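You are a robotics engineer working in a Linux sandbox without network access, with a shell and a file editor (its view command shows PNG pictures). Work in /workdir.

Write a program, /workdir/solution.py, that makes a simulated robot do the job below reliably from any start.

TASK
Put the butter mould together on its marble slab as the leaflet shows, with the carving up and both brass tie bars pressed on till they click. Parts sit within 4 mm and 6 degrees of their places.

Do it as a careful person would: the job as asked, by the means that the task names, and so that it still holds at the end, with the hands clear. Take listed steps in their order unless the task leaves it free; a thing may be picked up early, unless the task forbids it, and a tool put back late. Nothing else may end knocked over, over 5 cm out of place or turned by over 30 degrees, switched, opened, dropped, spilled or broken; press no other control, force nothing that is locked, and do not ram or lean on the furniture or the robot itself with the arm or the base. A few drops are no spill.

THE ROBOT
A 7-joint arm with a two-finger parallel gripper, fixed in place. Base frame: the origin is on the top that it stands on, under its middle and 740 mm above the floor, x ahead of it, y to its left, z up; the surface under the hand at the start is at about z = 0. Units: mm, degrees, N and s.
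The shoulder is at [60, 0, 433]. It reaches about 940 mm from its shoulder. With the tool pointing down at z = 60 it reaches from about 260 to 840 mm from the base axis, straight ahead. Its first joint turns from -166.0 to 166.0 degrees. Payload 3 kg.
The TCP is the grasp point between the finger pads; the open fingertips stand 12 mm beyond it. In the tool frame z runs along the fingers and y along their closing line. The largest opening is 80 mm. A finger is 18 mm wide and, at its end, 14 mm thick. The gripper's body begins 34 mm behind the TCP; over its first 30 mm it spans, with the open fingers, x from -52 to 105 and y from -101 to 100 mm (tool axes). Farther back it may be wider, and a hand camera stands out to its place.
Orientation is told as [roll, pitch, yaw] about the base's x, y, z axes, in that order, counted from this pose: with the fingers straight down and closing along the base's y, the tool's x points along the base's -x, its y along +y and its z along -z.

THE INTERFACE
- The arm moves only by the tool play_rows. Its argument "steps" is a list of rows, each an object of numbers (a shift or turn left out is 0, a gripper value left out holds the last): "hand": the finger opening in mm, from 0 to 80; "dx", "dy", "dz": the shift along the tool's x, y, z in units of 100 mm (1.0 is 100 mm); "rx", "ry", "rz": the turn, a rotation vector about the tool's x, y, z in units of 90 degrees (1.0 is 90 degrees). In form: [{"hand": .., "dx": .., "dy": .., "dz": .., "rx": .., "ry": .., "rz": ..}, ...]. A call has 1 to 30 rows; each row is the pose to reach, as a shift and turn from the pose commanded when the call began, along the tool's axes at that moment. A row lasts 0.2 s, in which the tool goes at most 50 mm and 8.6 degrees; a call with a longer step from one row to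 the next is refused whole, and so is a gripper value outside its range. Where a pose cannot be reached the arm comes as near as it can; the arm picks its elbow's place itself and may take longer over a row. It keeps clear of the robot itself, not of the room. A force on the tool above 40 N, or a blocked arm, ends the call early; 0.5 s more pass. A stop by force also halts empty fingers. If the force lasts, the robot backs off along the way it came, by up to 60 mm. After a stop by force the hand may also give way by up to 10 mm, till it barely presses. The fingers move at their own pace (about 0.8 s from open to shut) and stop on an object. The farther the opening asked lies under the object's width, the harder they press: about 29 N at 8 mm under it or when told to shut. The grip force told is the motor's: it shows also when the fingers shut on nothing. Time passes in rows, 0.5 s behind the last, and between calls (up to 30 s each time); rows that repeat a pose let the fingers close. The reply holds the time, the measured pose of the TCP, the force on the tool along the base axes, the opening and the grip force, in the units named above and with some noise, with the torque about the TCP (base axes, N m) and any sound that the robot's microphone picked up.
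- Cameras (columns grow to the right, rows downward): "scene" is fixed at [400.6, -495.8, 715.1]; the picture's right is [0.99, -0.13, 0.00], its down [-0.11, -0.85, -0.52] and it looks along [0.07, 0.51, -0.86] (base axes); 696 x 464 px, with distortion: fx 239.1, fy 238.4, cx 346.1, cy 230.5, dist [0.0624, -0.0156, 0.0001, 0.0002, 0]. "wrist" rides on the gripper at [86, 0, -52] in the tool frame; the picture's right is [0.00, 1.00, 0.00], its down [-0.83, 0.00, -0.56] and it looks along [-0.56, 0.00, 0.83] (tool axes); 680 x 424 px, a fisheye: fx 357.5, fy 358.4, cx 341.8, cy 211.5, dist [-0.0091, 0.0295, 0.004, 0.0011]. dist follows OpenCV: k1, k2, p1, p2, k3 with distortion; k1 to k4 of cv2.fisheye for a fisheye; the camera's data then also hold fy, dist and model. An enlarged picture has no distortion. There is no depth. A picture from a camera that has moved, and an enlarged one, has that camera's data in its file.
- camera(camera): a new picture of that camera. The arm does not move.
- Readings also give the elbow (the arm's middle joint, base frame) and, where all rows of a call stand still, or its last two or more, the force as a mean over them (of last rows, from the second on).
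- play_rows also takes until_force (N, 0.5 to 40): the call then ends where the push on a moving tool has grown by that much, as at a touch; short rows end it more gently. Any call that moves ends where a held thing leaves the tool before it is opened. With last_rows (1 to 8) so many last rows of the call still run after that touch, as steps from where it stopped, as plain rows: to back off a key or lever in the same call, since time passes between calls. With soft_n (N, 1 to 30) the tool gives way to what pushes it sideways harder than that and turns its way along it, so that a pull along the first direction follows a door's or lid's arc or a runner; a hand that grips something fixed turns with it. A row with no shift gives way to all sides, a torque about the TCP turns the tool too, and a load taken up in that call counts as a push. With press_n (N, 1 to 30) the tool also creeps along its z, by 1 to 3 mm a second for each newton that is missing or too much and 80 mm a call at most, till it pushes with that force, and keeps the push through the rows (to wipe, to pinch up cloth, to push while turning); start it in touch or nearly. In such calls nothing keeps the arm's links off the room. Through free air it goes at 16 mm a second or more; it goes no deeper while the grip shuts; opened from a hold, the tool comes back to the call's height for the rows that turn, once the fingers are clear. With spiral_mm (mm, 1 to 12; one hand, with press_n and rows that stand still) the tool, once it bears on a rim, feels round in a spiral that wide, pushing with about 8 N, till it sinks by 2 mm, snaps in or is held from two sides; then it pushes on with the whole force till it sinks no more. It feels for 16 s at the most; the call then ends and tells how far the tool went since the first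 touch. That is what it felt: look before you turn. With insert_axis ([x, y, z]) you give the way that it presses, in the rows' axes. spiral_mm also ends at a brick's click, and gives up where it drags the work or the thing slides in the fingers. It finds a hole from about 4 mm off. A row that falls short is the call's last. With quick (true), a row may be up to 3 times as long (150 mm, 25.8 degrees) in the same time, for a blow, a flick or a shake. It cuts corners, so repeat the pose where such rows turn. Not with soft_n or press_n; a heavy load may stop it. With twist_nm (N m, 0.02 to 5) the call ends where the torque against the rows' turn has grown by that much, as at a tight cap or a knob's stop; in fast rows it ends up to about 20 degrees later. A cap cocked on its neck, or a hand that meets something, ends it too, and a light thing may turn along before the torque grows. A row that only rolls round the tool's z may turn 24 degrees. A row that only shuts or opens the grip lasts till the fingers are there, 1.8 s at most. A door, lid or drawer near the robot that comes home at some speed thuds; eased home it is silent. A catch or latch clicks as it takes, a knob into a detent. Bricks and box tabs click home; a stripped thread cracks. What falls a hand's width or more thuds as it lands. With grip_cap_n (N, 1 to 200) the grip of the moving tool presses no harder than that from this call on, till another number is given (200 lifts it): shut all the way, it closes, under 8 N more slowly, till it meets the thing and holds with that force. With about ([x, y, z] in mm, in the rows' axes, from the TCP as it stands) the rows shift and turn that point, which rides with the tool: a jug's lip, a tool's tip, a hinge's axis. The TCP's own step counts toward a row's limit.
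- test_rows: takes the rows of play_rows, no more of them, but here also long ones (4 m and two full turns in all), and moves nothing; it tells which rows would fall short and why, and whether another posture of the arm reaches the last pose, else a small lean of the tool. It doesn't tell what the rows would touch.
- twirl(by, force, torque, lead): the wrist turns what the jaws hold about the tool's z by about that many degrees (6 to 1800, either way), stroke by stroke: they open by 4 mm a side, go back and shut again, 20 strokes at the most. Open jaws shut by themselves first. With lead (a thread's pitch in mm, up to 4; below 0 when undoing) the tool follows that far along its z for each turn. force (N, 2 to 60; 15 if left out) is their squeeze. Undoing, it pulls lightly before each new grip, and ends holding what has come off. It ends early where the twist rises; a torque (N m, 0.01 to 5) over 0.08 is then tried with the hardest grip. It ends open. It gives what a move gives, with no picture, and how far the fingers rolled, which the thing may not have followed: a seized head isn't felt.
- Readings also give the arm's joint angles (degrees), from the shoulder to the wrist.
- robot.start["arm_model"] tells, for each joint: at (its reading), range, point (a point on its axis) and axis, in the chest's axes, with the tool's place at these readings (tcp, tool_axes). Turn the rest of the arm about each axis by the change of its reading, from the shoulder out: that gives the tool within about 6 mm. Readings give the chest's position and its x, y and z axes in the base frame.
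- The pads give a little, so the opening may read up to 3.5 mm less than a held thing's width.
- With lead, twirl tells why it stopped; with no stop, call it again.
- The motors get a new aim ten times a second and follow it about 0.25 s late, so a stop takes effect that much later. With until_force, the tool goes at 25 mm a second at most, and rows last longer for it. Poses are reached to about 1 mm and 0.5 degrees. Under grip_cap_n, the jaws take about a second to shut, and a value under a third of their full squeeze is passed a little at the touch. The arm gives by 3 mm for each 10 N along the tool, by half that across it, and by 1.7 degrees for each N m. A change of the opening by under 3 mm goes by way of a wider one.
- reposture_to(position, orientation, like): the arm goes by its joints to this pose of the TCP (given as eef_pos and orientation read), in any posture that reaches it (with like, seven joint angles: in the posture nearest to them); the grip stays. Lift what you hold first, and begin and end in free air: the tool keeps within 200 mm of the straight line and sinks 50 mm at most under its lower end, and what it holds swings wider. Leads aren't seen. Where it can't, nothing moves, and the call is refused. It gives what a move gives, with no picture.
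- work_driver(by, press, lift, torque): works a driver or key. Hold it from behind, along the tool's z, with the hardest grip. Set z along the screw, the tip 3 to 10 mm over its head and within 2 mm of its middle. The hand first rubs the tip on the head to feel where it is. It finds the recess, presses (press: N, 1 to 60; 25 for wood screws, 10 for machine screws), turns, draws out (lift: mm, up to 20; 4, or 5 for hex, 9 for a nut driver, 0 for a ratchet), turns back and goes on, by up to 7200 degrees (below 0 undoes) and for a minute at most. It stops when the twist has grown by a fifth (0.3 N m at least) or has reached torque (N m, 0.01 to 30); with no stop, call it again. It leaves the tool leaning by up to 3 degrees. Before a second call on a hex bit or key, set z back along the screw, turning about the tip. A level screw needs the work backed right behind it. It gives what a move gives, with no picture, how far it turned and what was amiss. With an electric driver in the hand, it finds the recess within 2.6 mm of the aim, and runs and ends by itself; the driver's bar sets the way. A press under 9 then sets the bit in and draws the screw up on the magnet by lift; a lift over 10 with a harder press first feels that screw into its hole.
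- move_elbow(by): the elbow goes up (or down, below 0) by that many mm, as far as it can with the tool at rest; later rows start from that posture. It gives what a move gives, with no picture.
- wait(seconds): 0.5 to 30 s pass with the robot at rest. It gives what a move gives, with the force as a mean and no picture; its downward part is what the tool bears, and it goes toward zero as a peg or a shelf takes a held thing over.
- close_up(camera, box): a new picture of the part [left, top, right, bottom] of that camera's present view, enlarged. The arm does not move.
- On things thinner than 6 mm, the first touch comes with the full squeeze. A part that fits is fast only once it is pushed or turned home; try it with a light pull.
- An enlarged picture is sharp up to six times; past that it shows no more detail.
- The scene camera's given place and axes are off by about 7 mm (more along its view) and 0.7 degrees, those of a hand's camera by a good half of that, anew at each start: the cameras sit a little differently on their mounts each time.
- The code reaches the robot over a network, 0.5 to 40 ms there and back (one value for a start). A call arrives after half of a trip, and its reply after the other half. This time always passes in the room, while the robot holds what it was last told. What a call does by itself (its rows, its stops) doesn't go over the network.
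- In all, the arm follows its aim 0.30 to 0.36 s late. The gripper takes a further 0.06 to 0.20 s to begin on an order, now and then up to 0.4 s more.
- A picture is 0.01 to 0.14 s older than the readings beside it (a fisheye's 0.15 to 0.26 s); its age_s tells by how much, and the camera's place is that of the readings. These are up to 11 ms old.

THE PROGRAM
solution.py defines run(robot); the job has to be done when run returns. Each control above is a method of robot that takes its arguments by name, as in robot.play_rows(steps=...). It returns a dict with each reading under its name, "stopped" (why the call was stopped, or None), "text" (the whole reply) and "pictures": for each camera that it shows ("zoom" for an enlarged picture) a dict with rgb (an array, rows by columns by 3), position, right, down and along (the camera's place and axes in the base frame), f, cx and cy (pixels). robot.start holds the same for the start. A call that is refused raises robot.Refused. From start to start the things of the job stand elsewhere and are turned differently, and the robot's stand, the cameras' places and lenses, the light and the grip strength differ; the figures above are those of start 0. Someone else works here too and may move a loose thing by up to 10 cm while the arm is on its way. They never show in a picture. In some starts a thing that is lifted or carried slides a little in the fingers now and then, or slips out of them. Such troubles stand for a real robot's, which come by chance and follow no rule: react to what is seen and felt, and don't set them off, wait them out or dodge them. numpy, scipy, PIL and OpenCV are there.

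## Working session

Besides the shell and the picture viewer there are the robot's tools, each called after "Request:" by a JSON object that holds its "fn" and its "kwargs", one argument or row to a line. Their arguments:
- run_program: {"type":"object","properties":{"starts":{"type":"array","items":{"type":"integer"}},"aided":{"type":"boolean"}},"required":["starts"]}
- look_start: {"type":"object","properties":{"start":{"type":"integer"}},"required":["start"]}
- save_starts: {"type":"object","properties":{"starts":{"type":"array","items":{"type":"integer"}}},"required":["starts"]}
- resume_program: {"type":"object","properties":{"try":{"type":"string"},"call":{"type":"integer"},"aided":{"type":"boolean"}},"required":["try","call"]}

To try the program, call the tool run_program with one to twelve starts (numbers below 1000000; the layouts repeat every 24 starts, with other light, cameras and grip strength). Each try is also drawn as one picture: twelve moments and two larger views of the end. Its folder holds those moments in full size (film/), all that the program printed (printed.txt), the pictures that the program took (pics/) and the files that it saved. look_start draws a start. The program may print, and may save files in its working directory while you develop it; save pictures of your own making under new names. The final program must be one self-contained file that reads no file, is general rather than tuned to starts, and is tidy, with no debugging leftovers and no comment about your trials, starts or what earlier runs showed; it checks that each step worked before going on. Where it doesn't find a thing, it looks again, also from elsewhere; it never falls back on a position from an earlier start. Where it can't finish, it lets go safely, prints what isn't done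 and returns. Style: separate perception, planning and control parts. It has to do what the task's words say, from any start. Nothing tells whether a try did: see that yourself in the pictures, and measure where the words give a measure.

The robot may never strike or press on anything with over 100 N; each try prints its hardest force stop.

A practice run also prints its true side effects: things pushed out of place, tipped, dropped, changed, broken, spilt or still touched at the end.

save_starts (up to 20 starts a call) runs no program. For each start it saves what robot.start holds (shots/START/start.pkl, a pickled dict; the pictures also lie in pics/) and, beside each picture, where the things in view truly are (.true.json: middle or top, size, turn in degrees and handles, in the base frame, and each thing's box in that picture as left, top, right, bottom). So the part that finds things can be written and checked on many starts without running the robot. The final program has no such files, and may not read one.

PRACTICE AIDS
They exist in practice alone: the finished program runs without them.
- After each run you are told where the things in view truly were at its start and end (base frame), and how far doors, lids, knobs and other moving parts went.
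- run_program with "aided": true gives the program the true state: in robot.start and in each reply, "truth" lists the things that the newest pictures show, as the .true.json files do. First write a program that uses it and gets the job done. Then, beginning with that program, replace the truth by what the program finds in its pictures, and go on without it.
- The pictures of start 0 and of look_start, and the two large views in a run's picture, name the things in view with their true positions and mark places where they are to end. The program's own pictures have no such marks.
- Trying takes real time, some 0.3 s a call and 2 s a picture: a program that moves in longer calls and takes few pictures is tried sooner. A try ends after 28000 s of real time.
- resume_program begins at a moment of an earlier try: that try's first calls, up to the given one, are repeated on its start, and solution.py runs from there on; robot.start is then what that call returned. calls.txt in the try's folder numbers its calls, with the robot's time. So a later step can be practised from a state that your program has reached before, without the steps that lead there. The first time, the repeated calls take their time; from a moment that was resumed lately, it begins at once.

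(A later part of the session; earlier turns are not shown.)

View /workdir/v/scenes_a.png

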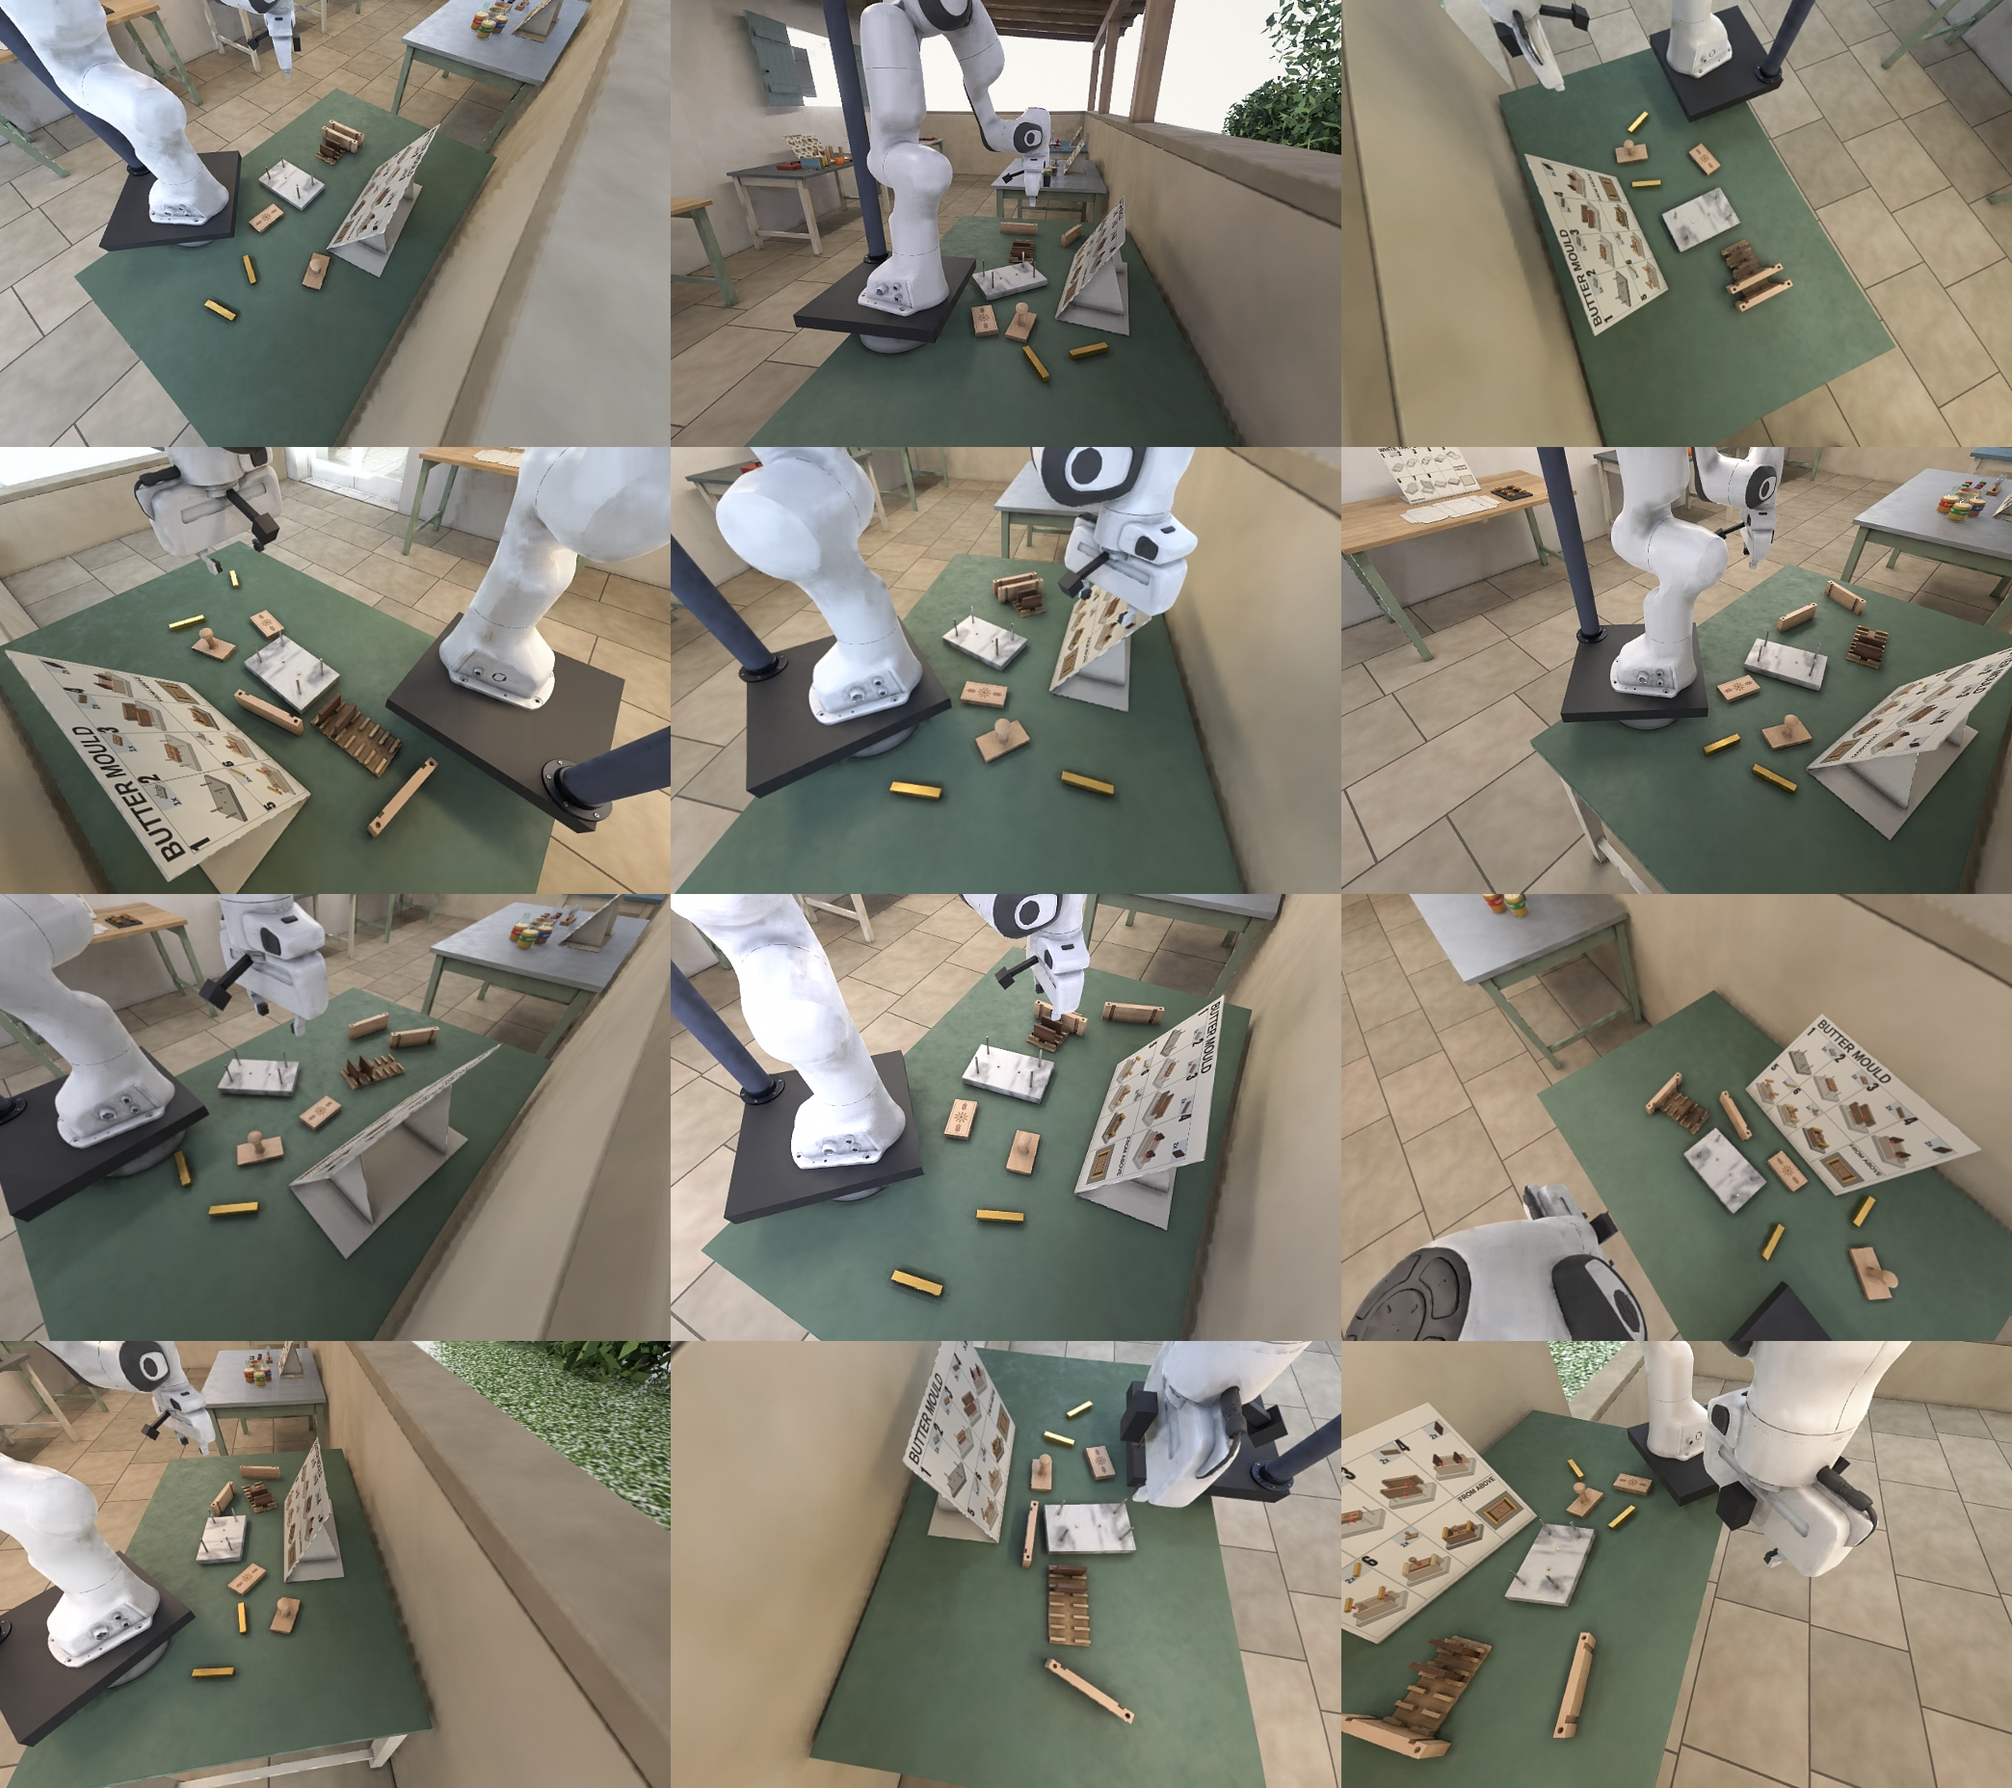

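```bash
cd /workdir; cat > lib0.py <<'E'
import numpy as np, pickle, cv2, time
from scipy.spatial.transform import Rotation as Rot
from PIL import Image
R0=np.diag([-1.,1.,-1.])
def rot_from_rpy(o): return Rot.from_euler('xyz',o,degrees=True).as_matrix()@R0
def rpy_from_rot(R): return Rot.from_matrix(R@R0).as_euler('xyz',degrees=True)
def Rz(a): return Rot.from_euler('z',a,degrees=True).as_matrix()
def Ry(a): return Rot.from_euler('y',a,degrees=True).as_matrix()
def Rx(a): return Rot.from_euler('x',a,degrees=True).as_matrix()
def down(yaw,pitch=0,roll=0): return Rz(yaw)@Ry(pitch)@Rx(roll)@R0
class Arm:
    def __init__(s,robot):
        s.r=robot; s.take(robot.start); s.p=s.pm.copy(); s.R=s.Rm.copy(); s.n=0
    def take(s,d):
        s.last=d
        if 'eef_pos' in d:
            s.pm=np.array(d['eef_pos'],float); s.Rm=rot_from_rpy(d['orientation'])
        return d
    def rows(s,poses,hand=None,**kw):
        st=[]
        for p,R in poses:
            d=s.R.T@(p-s.p)/100; r=Rot.from_matrix(s.R.T@R).as_rotvec(degrees=True)/90
            row=dict(dx=d[0],dy=d[1],dz=d[2],rx=r[0],ry=r[1],rz=r[2])
            row={k:float(v) for k,v in row.items()}
            if hand is not None: row['hand']=float(hand)
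            st.append(row)
        d=s.take(s.r.play_rows(steps=st,**kw))
        if d['stopped'] or kw: s.p,s.R=s.pm.copy(),s.Rm.copy()
        else: s.p,s.R=poses[-1]
        return d
    def move(s,p,R=None,hand=None,step=40,ang=8,hold=1,**kw):
        p=np.array(p,float); R=s.R if R is None else R
        rv=Rot.from_matrix(s.R.T@R).as_rotvec(degrees=True)
        n=int(max(1,np.ceil(np.linalg.norm(p-s.p)/step),np.ceil(np.linalg.norm(rv)/ang)))
        poses=[(s.p+(p-s.p)*k/n,s.R@Rot.from_rotvec(rv*k/n,degrees=True).as_matrix()) for k in range(1,n+1)]+[(p,R)]*hold
        for i in range(0,len(poses),30):
            d=s.rows(poses[i:i+30],hand,**kw)
            if d['stopped']: print('STOP',d['stopped']); break
        return d
    def pic(s,name,cam='wrist',box=None):
        d=s.r.camera(camera=cam) if box is None else s.r.close_up(camera=cam,box=box)
        p=d['pictures']['zoom' if box else cam]
        Image.fromarray(p['rgb']).save(name+'.png'); pickle.dump((p,d.get('truth'),s.pm,s.Rm),open(name+'.pkl','wb'))
        return p
def cam_pose(target,dist,R):
    along=R@np.array([-0.5613,0,0.8277]); c=np.array(target,float)-along*dist
    return c-R@np.array([86,0,-52.])
E
cat lib0.py > solution.py; cat >> solution.py <<'E'
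def run(robot):
    a=Arm(robot)
    print(robot.start.keys())
    # leaflet at 537,278 yaw -99
    R=down(-9,-10)
    d=a.move(cam_pose([530,278,133],330,R),R)
    print(d['text']); print(d.keys(), d['pictures'].keys())
    a.pic('leaf')
    for i,b in enumerate([[100,40,340,200],[340,40,580,200],[100,180,340,340],[340,180,580,340]]):
        p=a.pic(f'leaf{i}',box=b)
    print({k:(v if k!='rgb' else v.shape) for k,v in p.items()})
    print(a.last['text'])
E
```

```text
(no output)
```

Request:
{"fn": "run_program", "kwargs": {
  "starts": [1],
  "aided": true
}}

```text
start 1: the program ran to its end; ended at 4 s after 6 calls; force stops 0; side effects: none; picture: runs/004_start1/film.png
truly, at the start (base frame, mm): marble slab middle [249.0, 252.0, 43.0], turned -145.0 degrees; carved plate middle [216.0, 39.0, 8.0], turned -68.0 degrees; grooved side board middle [223.0, 685.0, 26.0], turned 0.0 degrees; dark end board middle [266.0, 463.0, 32.0], turned -87.0 degrees; grooved side board middle [464.0, 646.0, 26.0], turned 64.0 degrees; dark end board middle [268.0, 419.0, 32.0], turned -87.0 degrees; butter press middle [321.0, 38.0, 37.0], turned -100.0 degrees; brass tie bar middle [491.0, -26.0, 8.0], turned -62.0 degrees; brass tie bar middle [368.0, -87.0, 8.0], turned -145.0 degrees; board stand middle [265.0, 491.0, 9.0], turned -87.0 degrees; butter mould leaflet middle [537.0, 278.0, 133.0], turned -99.0 degrees
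truly, at the end (base frame, mm): marble slab middle [249.0, 252.0, 43.0], turned -145.0 degrees; carved plate middle [216.0, 39.0, 8.0], turned -68.0 degrees; grooved side board middle [223.0, 685.0, 26.0], turned 0.0 degrees; dark end board middle [266.0, 463.0, 32.0], turned -87.0 degrees; grooved side board middle [464.0, 646.0, 26.0], turned 64.0 degrees; dark end board middle [268.0, 419.0, 32.0], turned -87.0 degrees; butter press middle [321.0, 38.0, 37.0], turned -100.0 degrees; brass tie bar middle [491.0, -26.0, 8.0], turned -62.0 degrees; brass tie bar middle [368.0, -87.0, 8.0], turned -145.0 degrees; butter mould leaflet middle [537.0, 278.0, 133.0], turned -99.0 degrees; board stand middle [265.0, 491.0, 9.0], turned -87.0 degrees
dict_keys(['stopped', 'text', 't', 'eef_pos', 'orientation', 'wrist_force', 'ft_torque', 'opening', 'gripper_force', 'joint angles', 'elbow', 'chest position', 'chest axes', 'truth', 'pictures', 'arm_model'])
t: 1.8
eef_pos: [394.2, 298.8, 334.5]
orientation: [0.0, -9.8, -9.1]
wrist_force: [-0.4, 0.6, -0.2]
ft_torque: [0.02, -0.01, -0.05]
opening: 79.9
gripper_force: 0.1
joint angles: [46.0, -11.1, -2.7, 148.5, -13.8, 37.3, 63.0]
elbow: [77.6, 13.2, 759.2]
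joints allow a turn about the tool's z of: [60.0, -280.0]
chest position: [0.1, 0.1, 433.1]
chest axes: [[1.0, 0.0, 0.0], [0.0, 1.0, 0.0], [0.0, 0.0, 1.0]]
dict_keys(['stopped', 'text', 't', 'eef_pos', 'orientation', 'wrist_force', 'ft_torque', 'opening', 'gripper_force', 'joint angles', 'elbow', "joints allow a turn about the tool's z of", 'chest position', 'chest axes', 'truth', 'pictures']) dict_keys([])
{'position': array([301.4, 314.5, 370.6]), 'right': array([ 0.1584,  0.9874, -0.0017]), 'down': array([ 0.7095, -0.1127,  0.6956]), 'along': array([ 0.6867, -0.1114, -0.7184]), 'f': 819.2, 'cx': 4.2, 'cy': 200.6, 'age_s': 0.235, 'rgb': (680, 680, 3)}
t: 1.8
eef_pos: [394.2, 298.8, 334.5]
orientation: [0.0, -9.8, -9.1]
wrist_force: [-0.4, 0.6, -0.2]
ft_torque: [0.02, -0.01, -0.05]
opening: 79.9
gripper_force: 0.1
joint angles: [46.0, -11.1, -2.7, 148.5, -13.8, 37.3, 63.0]
elbow: [77.6, 13.2, 759.2]
joints allow a turn about the tool's z of: [60.0, -280.0]
chest position: [0.1, 0.1, 433.1]
chest axes: [[1.0, 0.0, 0.0], [0.0, 1.0, 0.0], [0.0, 0.0, 1.0]]
```

```bash
cd /workdir; ls -R runs/004_start1; cat runs/004_start1/calls.txt
```

```text
runs/004_start1:
calls.txt
film
film.png
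leaf.pkl
leaf.png
leaf0.pkl
leaf0.png
leaf1.pkl
leaf1.png
leaf2.pkl
leaf2.png
leaf3.pkl
leaf3.png
pics
printed.txt
solution.py

runs/004_start1/film:
00_0s.png
01_0s.png
02_0s.png
03_0s.png
04_0s.png
05_0s.png
06_4s.png
07_4s.png
08_4s.png
09_4s.png
10_4s.png
11_4s.png

runs/004_start1/pics:
000_scene.json
000_scene.png
000_wrist.json
000_wrist.png
002_wrist.json
002_wrist.png
003_zoom.json
003_zoom.png
004_zoom.json
004_zoom.png
005_zoom.json
005_zoom.png
006_zoom.json
006_zoom.png
1 1.8 s play_rows
2 1.8 s camera
3 2.1 s close_up
4 2.6 s close_up
5 3.1 s close_up
6 3.6 s close_up
```

View /workdir/runs/004_start1/film.png

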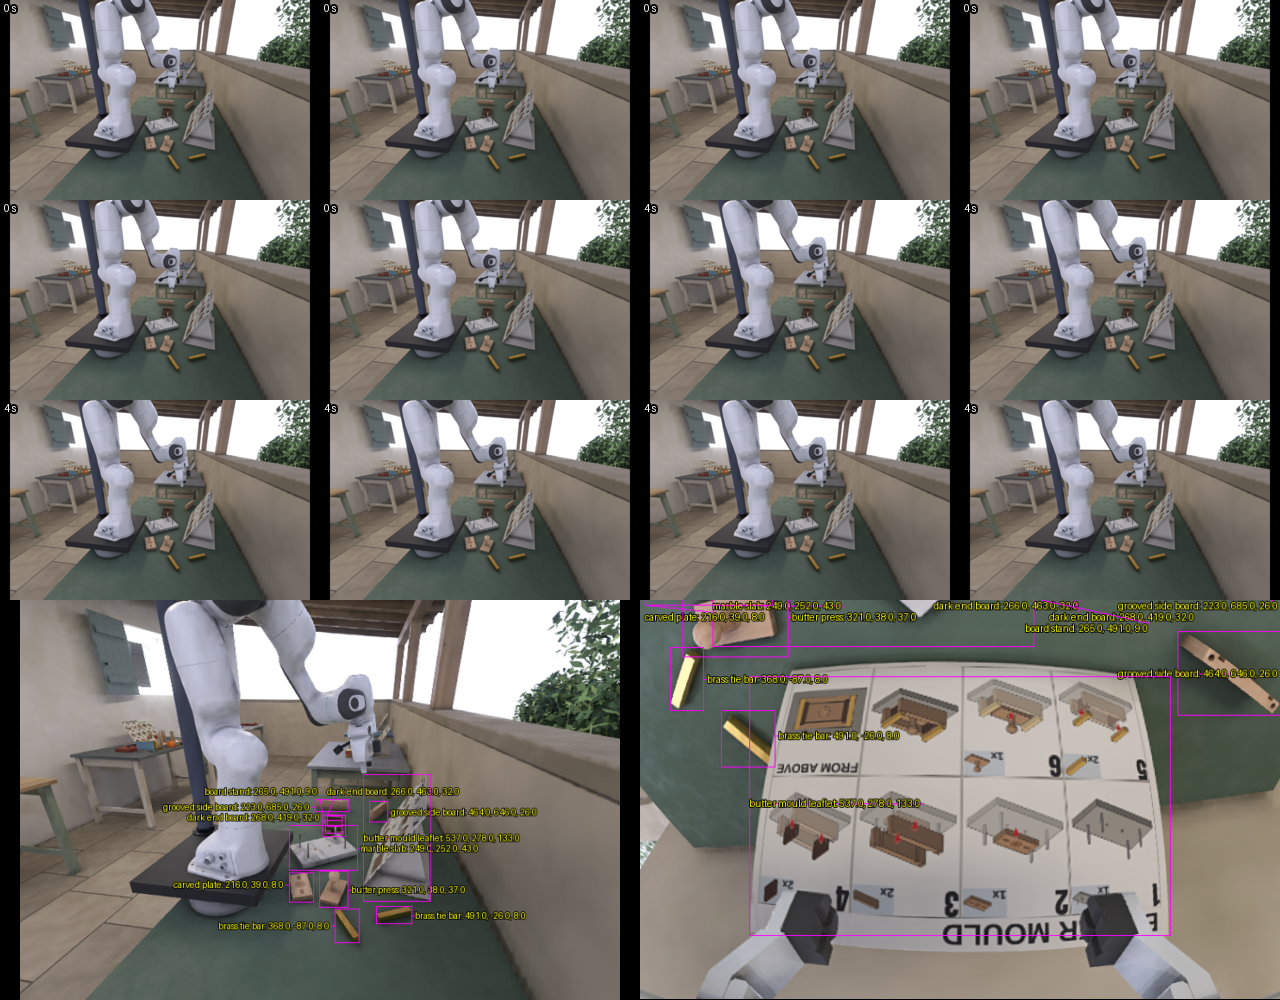

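```bash
cd /workdir; python3 - <<'E'
from PIL import Image
ims=[Image.open(f'runs/004_start1/leaf{i}.png').rotate(180) for i in (3,2,1,0)]
print([i.size for i in ims])
W=Image.new('RGB',(1400,1400))
for k,i in enumerate(ims): W.paste(i,((k%2)*700,(k//2)*700))
W.save('v/leaf.png')
E
```

```text
[(680, 680), (680, 680), (680, 680), (680, 680)]
```

View /workdir/v/leaf.png

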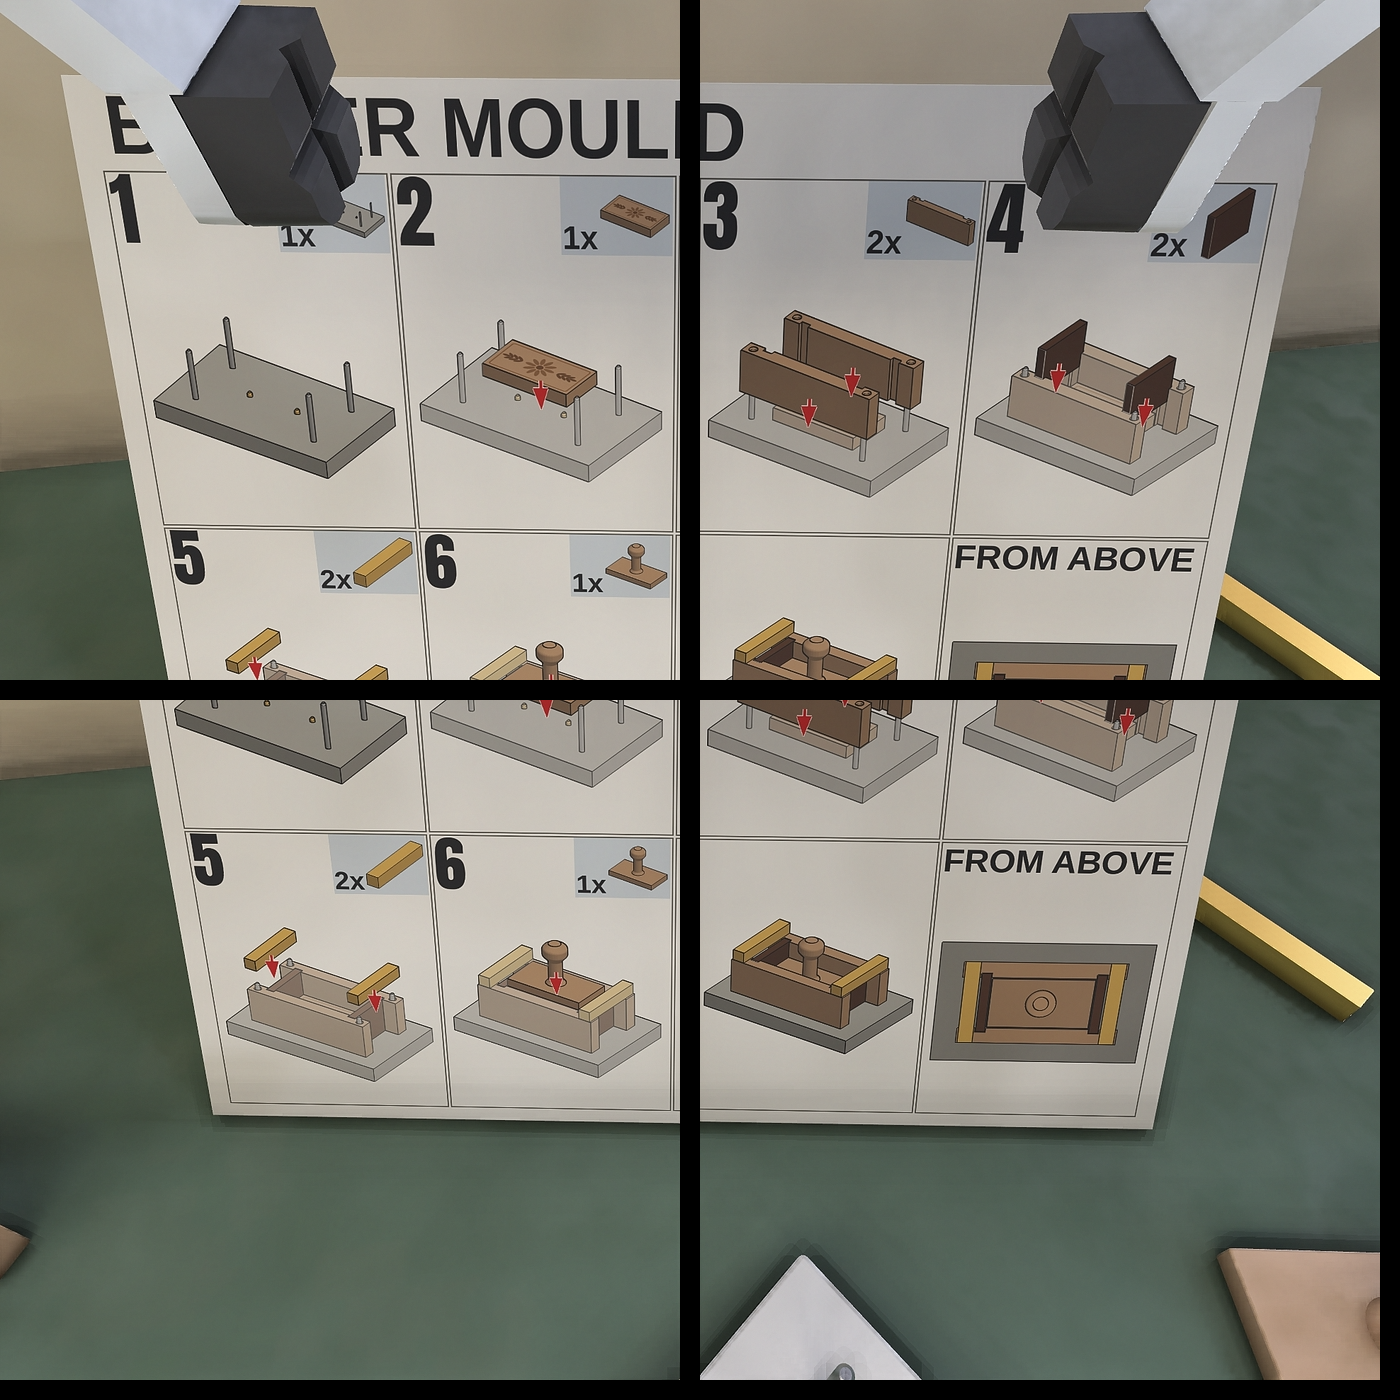

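```bash
cd /workdir; cat >> lib0.py <<'E'
def proj(p,X):
    X=np.atleast_2d(X)-p['position']
    x,y,z=X@p['right'],X@p['down'],X@p['along']
    if p.get('model')=='fisheye':
        r=np.hypot(x,y); th=np.arctan2(r,z); k=p['dist']
        td=th*(1+k[0]*th**2+k[1]*th**4+k[2]*th**6+k[3]*th**8); s=td/np.maximum(r,1e-9)
        return np.c_[p['cx']+p['f']*x*s,p['cy']+p['fy']*y*s]
    a,b=x/z,y/z
    if 'dist' in p:
        k=p['dist']; r2=a*a+b*b; g=1+k[0]*r2+k[1]*r2**2+k[4]*r2**3
        a,b=a*g+2*k[2]*a*b+k[3]*(r2+2*a*a),b*g+k[2]*(r2+2*b*b)+2*k[3]*a*b
    return np.c_[p['cx']+p['f']*a,p['cy']+p.get('fy',p['f'])*b]
def zoom_at(a,name,X,half,w=None):
    if w is None: w=a.pic(name+'_w')
    u,v=proj(w,X)[0]; h=half*357/np.linalg.norm(X-w['position'])
    b=[int(max(0,u-h)),int(max(0,v-h)),int(min(680,u+h)),int(min(424,v+h))]
    return a.pic(name,box=b)
E
cat lib0.py > solution.py; cat >> solution.py <<'E'
def run(robot):
    a=Arm(robot)
    R=down(-9,-10)
    d=a.move(cam_pose([530,278,133],330,R),R,hold=3)
    k=0
    for v in (170,70):
        for u in (480,375,275,180):
            a.pic(f'panel{k}',box=[u-55,v+10,u+55,v+120]); k+=1
    def look(name,X,yaw,pitch,dist,half):
        R=down(yaw,pitch); X=np.array(X,float)
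        p=cam_pose(X,dist,R)
        a.move(np.r_[a.p[:2],max(a.p[2],250)])
        a.move(np.r_[p[:2],max(p[2],250)],R)
        d=a.move(p,R,hold=3); print(name,p,d['eef_pos'],d['orientation'])
        zoom_at(a,name,X,half)
    look('slab',[249,252,40],35,20,280,140)
    look('stand',[265,470,30],90,10,260,110)
    look('side1',[223,685,26],90,0,250,100)
    look('side2',[464,646,26],0,0,250,100)
    look('press',[321,38,30],0,0,260,70)
    look('plate',[216,39,8],40,30,230,70)
    look('bar',[368,-87,8],0,10,200,70)
E
```

```text
(no output)
```

Request:
{"fn": "run_program", "kwargs": {
  "starts": [1],
  "aided": true
}}

```text
start 1: the program ran to its end; ended at 48 s after 44 calls; force stops 0; side effects: none; picture: runs/005_start1/film.png
truly, at the start (base frame, mm): marble slab middle [249.0, 252.0, 43.0], turned -145.0 degrees; carved plate middle [216.0, 39.0, 8.0], turned -68.0 degrees; grooved side board middle [223.0, 685.0, 26.0], turned 0.0 degrees; dark end board middle [266.0, 463.0, 32.0], turned -87.0 degrees; grooved side board middle [464.0, 646.0, 26.0], turned 64.0 degrees; dark end board middle [268.0, 419.0, 32.0], turned -87.0 degrees; butter press middle [321.0, 38.0, 37.0], turned -100.0 degrees; brass tie bar middle [491.0, -26.0, 8.0], turned -62.0 degrees; brass tie bar middle [368.0, -87.0, 8.0], turned -145.0 degrees; board stand middle [265.0, 491.0, 9.0], turned -87.0 degrees; butter mould leaflet middle [537.0, 278.0, 133.0], turned -99.0 degrees
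truly, at the end (base frame, mm): marble slab middle [249.0, 252.0, 43.0], turned -145.0 degrees; carved plate middle [216.0, 39.0, 8.0], turned -68.0 degrees; grooved side board middle [223.0, 685.0, 26.0], turned 0.0 degrees; dark end board middle [266.0, 463.0, 32.0], turned -87.0 degrees; grooved side board middle [464.0, 646.0, 26.0], turned 64.0 degrees; dark end board middle [268.0, 419.0, 32.0], turned -87.0 degrees; butter press middle [321.0, 38.0, 37.0], turned -100.0 degrees; brass tie bar middle [491.0, -26.0, 8.0], turned -62.0 degrees; brass tie bar middle [368.0, -87.0, 8.0], turned -145.0 degrees; butter mould leaflet middle [537.0, 278.0, 133.0], turned -99.0 degrees
slab [244.58303979 248.90721117 233.25490822] [244.7, 250.2, 231.1] [0.0, 20.0, 34.9]
stand [265.         439.31232279 201.13071938] [264.7, 441.0, 202.5] [0.1, 10.1, 90.0]
side1 [223.    630.675 180.925] [222.2, 628.2, 179.2] [0.0, 0.0, 89.9]
side2 [409.675 646.    180.925] [410.6, 646.1, 179.5] [0.0, 0.0, -0.2]
press [261.062  38.    193.202] [289.3, 152.6, 249.9] [0.0, 0.0, -0.2]
plate [240.40669007  59.47964463 149.38230115] [267.1, 175.3, 207.7] [0.0, 30.0, 40.1]
bar [361.8549625  -87.         124.37507342] [391.7, 27.2, 182.8] [0.2, 10.0, 0.2]
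```

```bash
cd /workdir; cat > mont.py <<'E'
import sys
from PIL import Image
out=sys.argv[1]; cols=int(sys.argv[2]); rot=int(sys.argv[3])
ims=[Image.open(f).convert('RGB').rotate(rot) for f in sys.argv[4:]]
w=max(i.size[0] for i in ims); h=max(i.size[1] for i in ims)
W=Image.new('RGB',(w*cols,h*((len(ims)+cols-1)//cols)))
for k,i in enumerate(ims): W.paste(i,((k%cols)*w,(k//cols)*h))
W.save(out)
E
cd runs/005_start1; python3 ../../mont.py ../../v/panels.png 3 180 panel{1,2,3,4,5,7}.png;  python3 ../../mont.py ../../v/parts.png 2 0 slab.png stand.png side1.png side2.png; cat calls.txt | tail -30
```

```text
15 12.4 s play_rows
16 14.6 s play_rows
17 16.3 s play_rows
18 16.3 s camera
19 16.6 s close_up
20 18.4 s play_rows
21 20.2 s play_rows
22 21.8 s play_rows
23 21.8 s camera
24 22.1 s close_up
25 23.8 s play_rows
26 27.1 s play_rows
27 28.7 s play_rows
28 28.7 s camera
29 29.0 s close_up
30 30.8 s play_rows
31 34.8 s play_rows
32 35.6 s play_rows
33 35.6 s camera
34 35.9 s close_up
35 37.6 s play_rows
36 39.8 s play_rows
37 41.6 s play_rows
38 41.6 s camera
39 41.9 s close_up
40 43.8 s play_rows
41 45.8 s play_rows
42 47.9 s play_rows
43 47.9 s camera
44 48.1 s close_up
```

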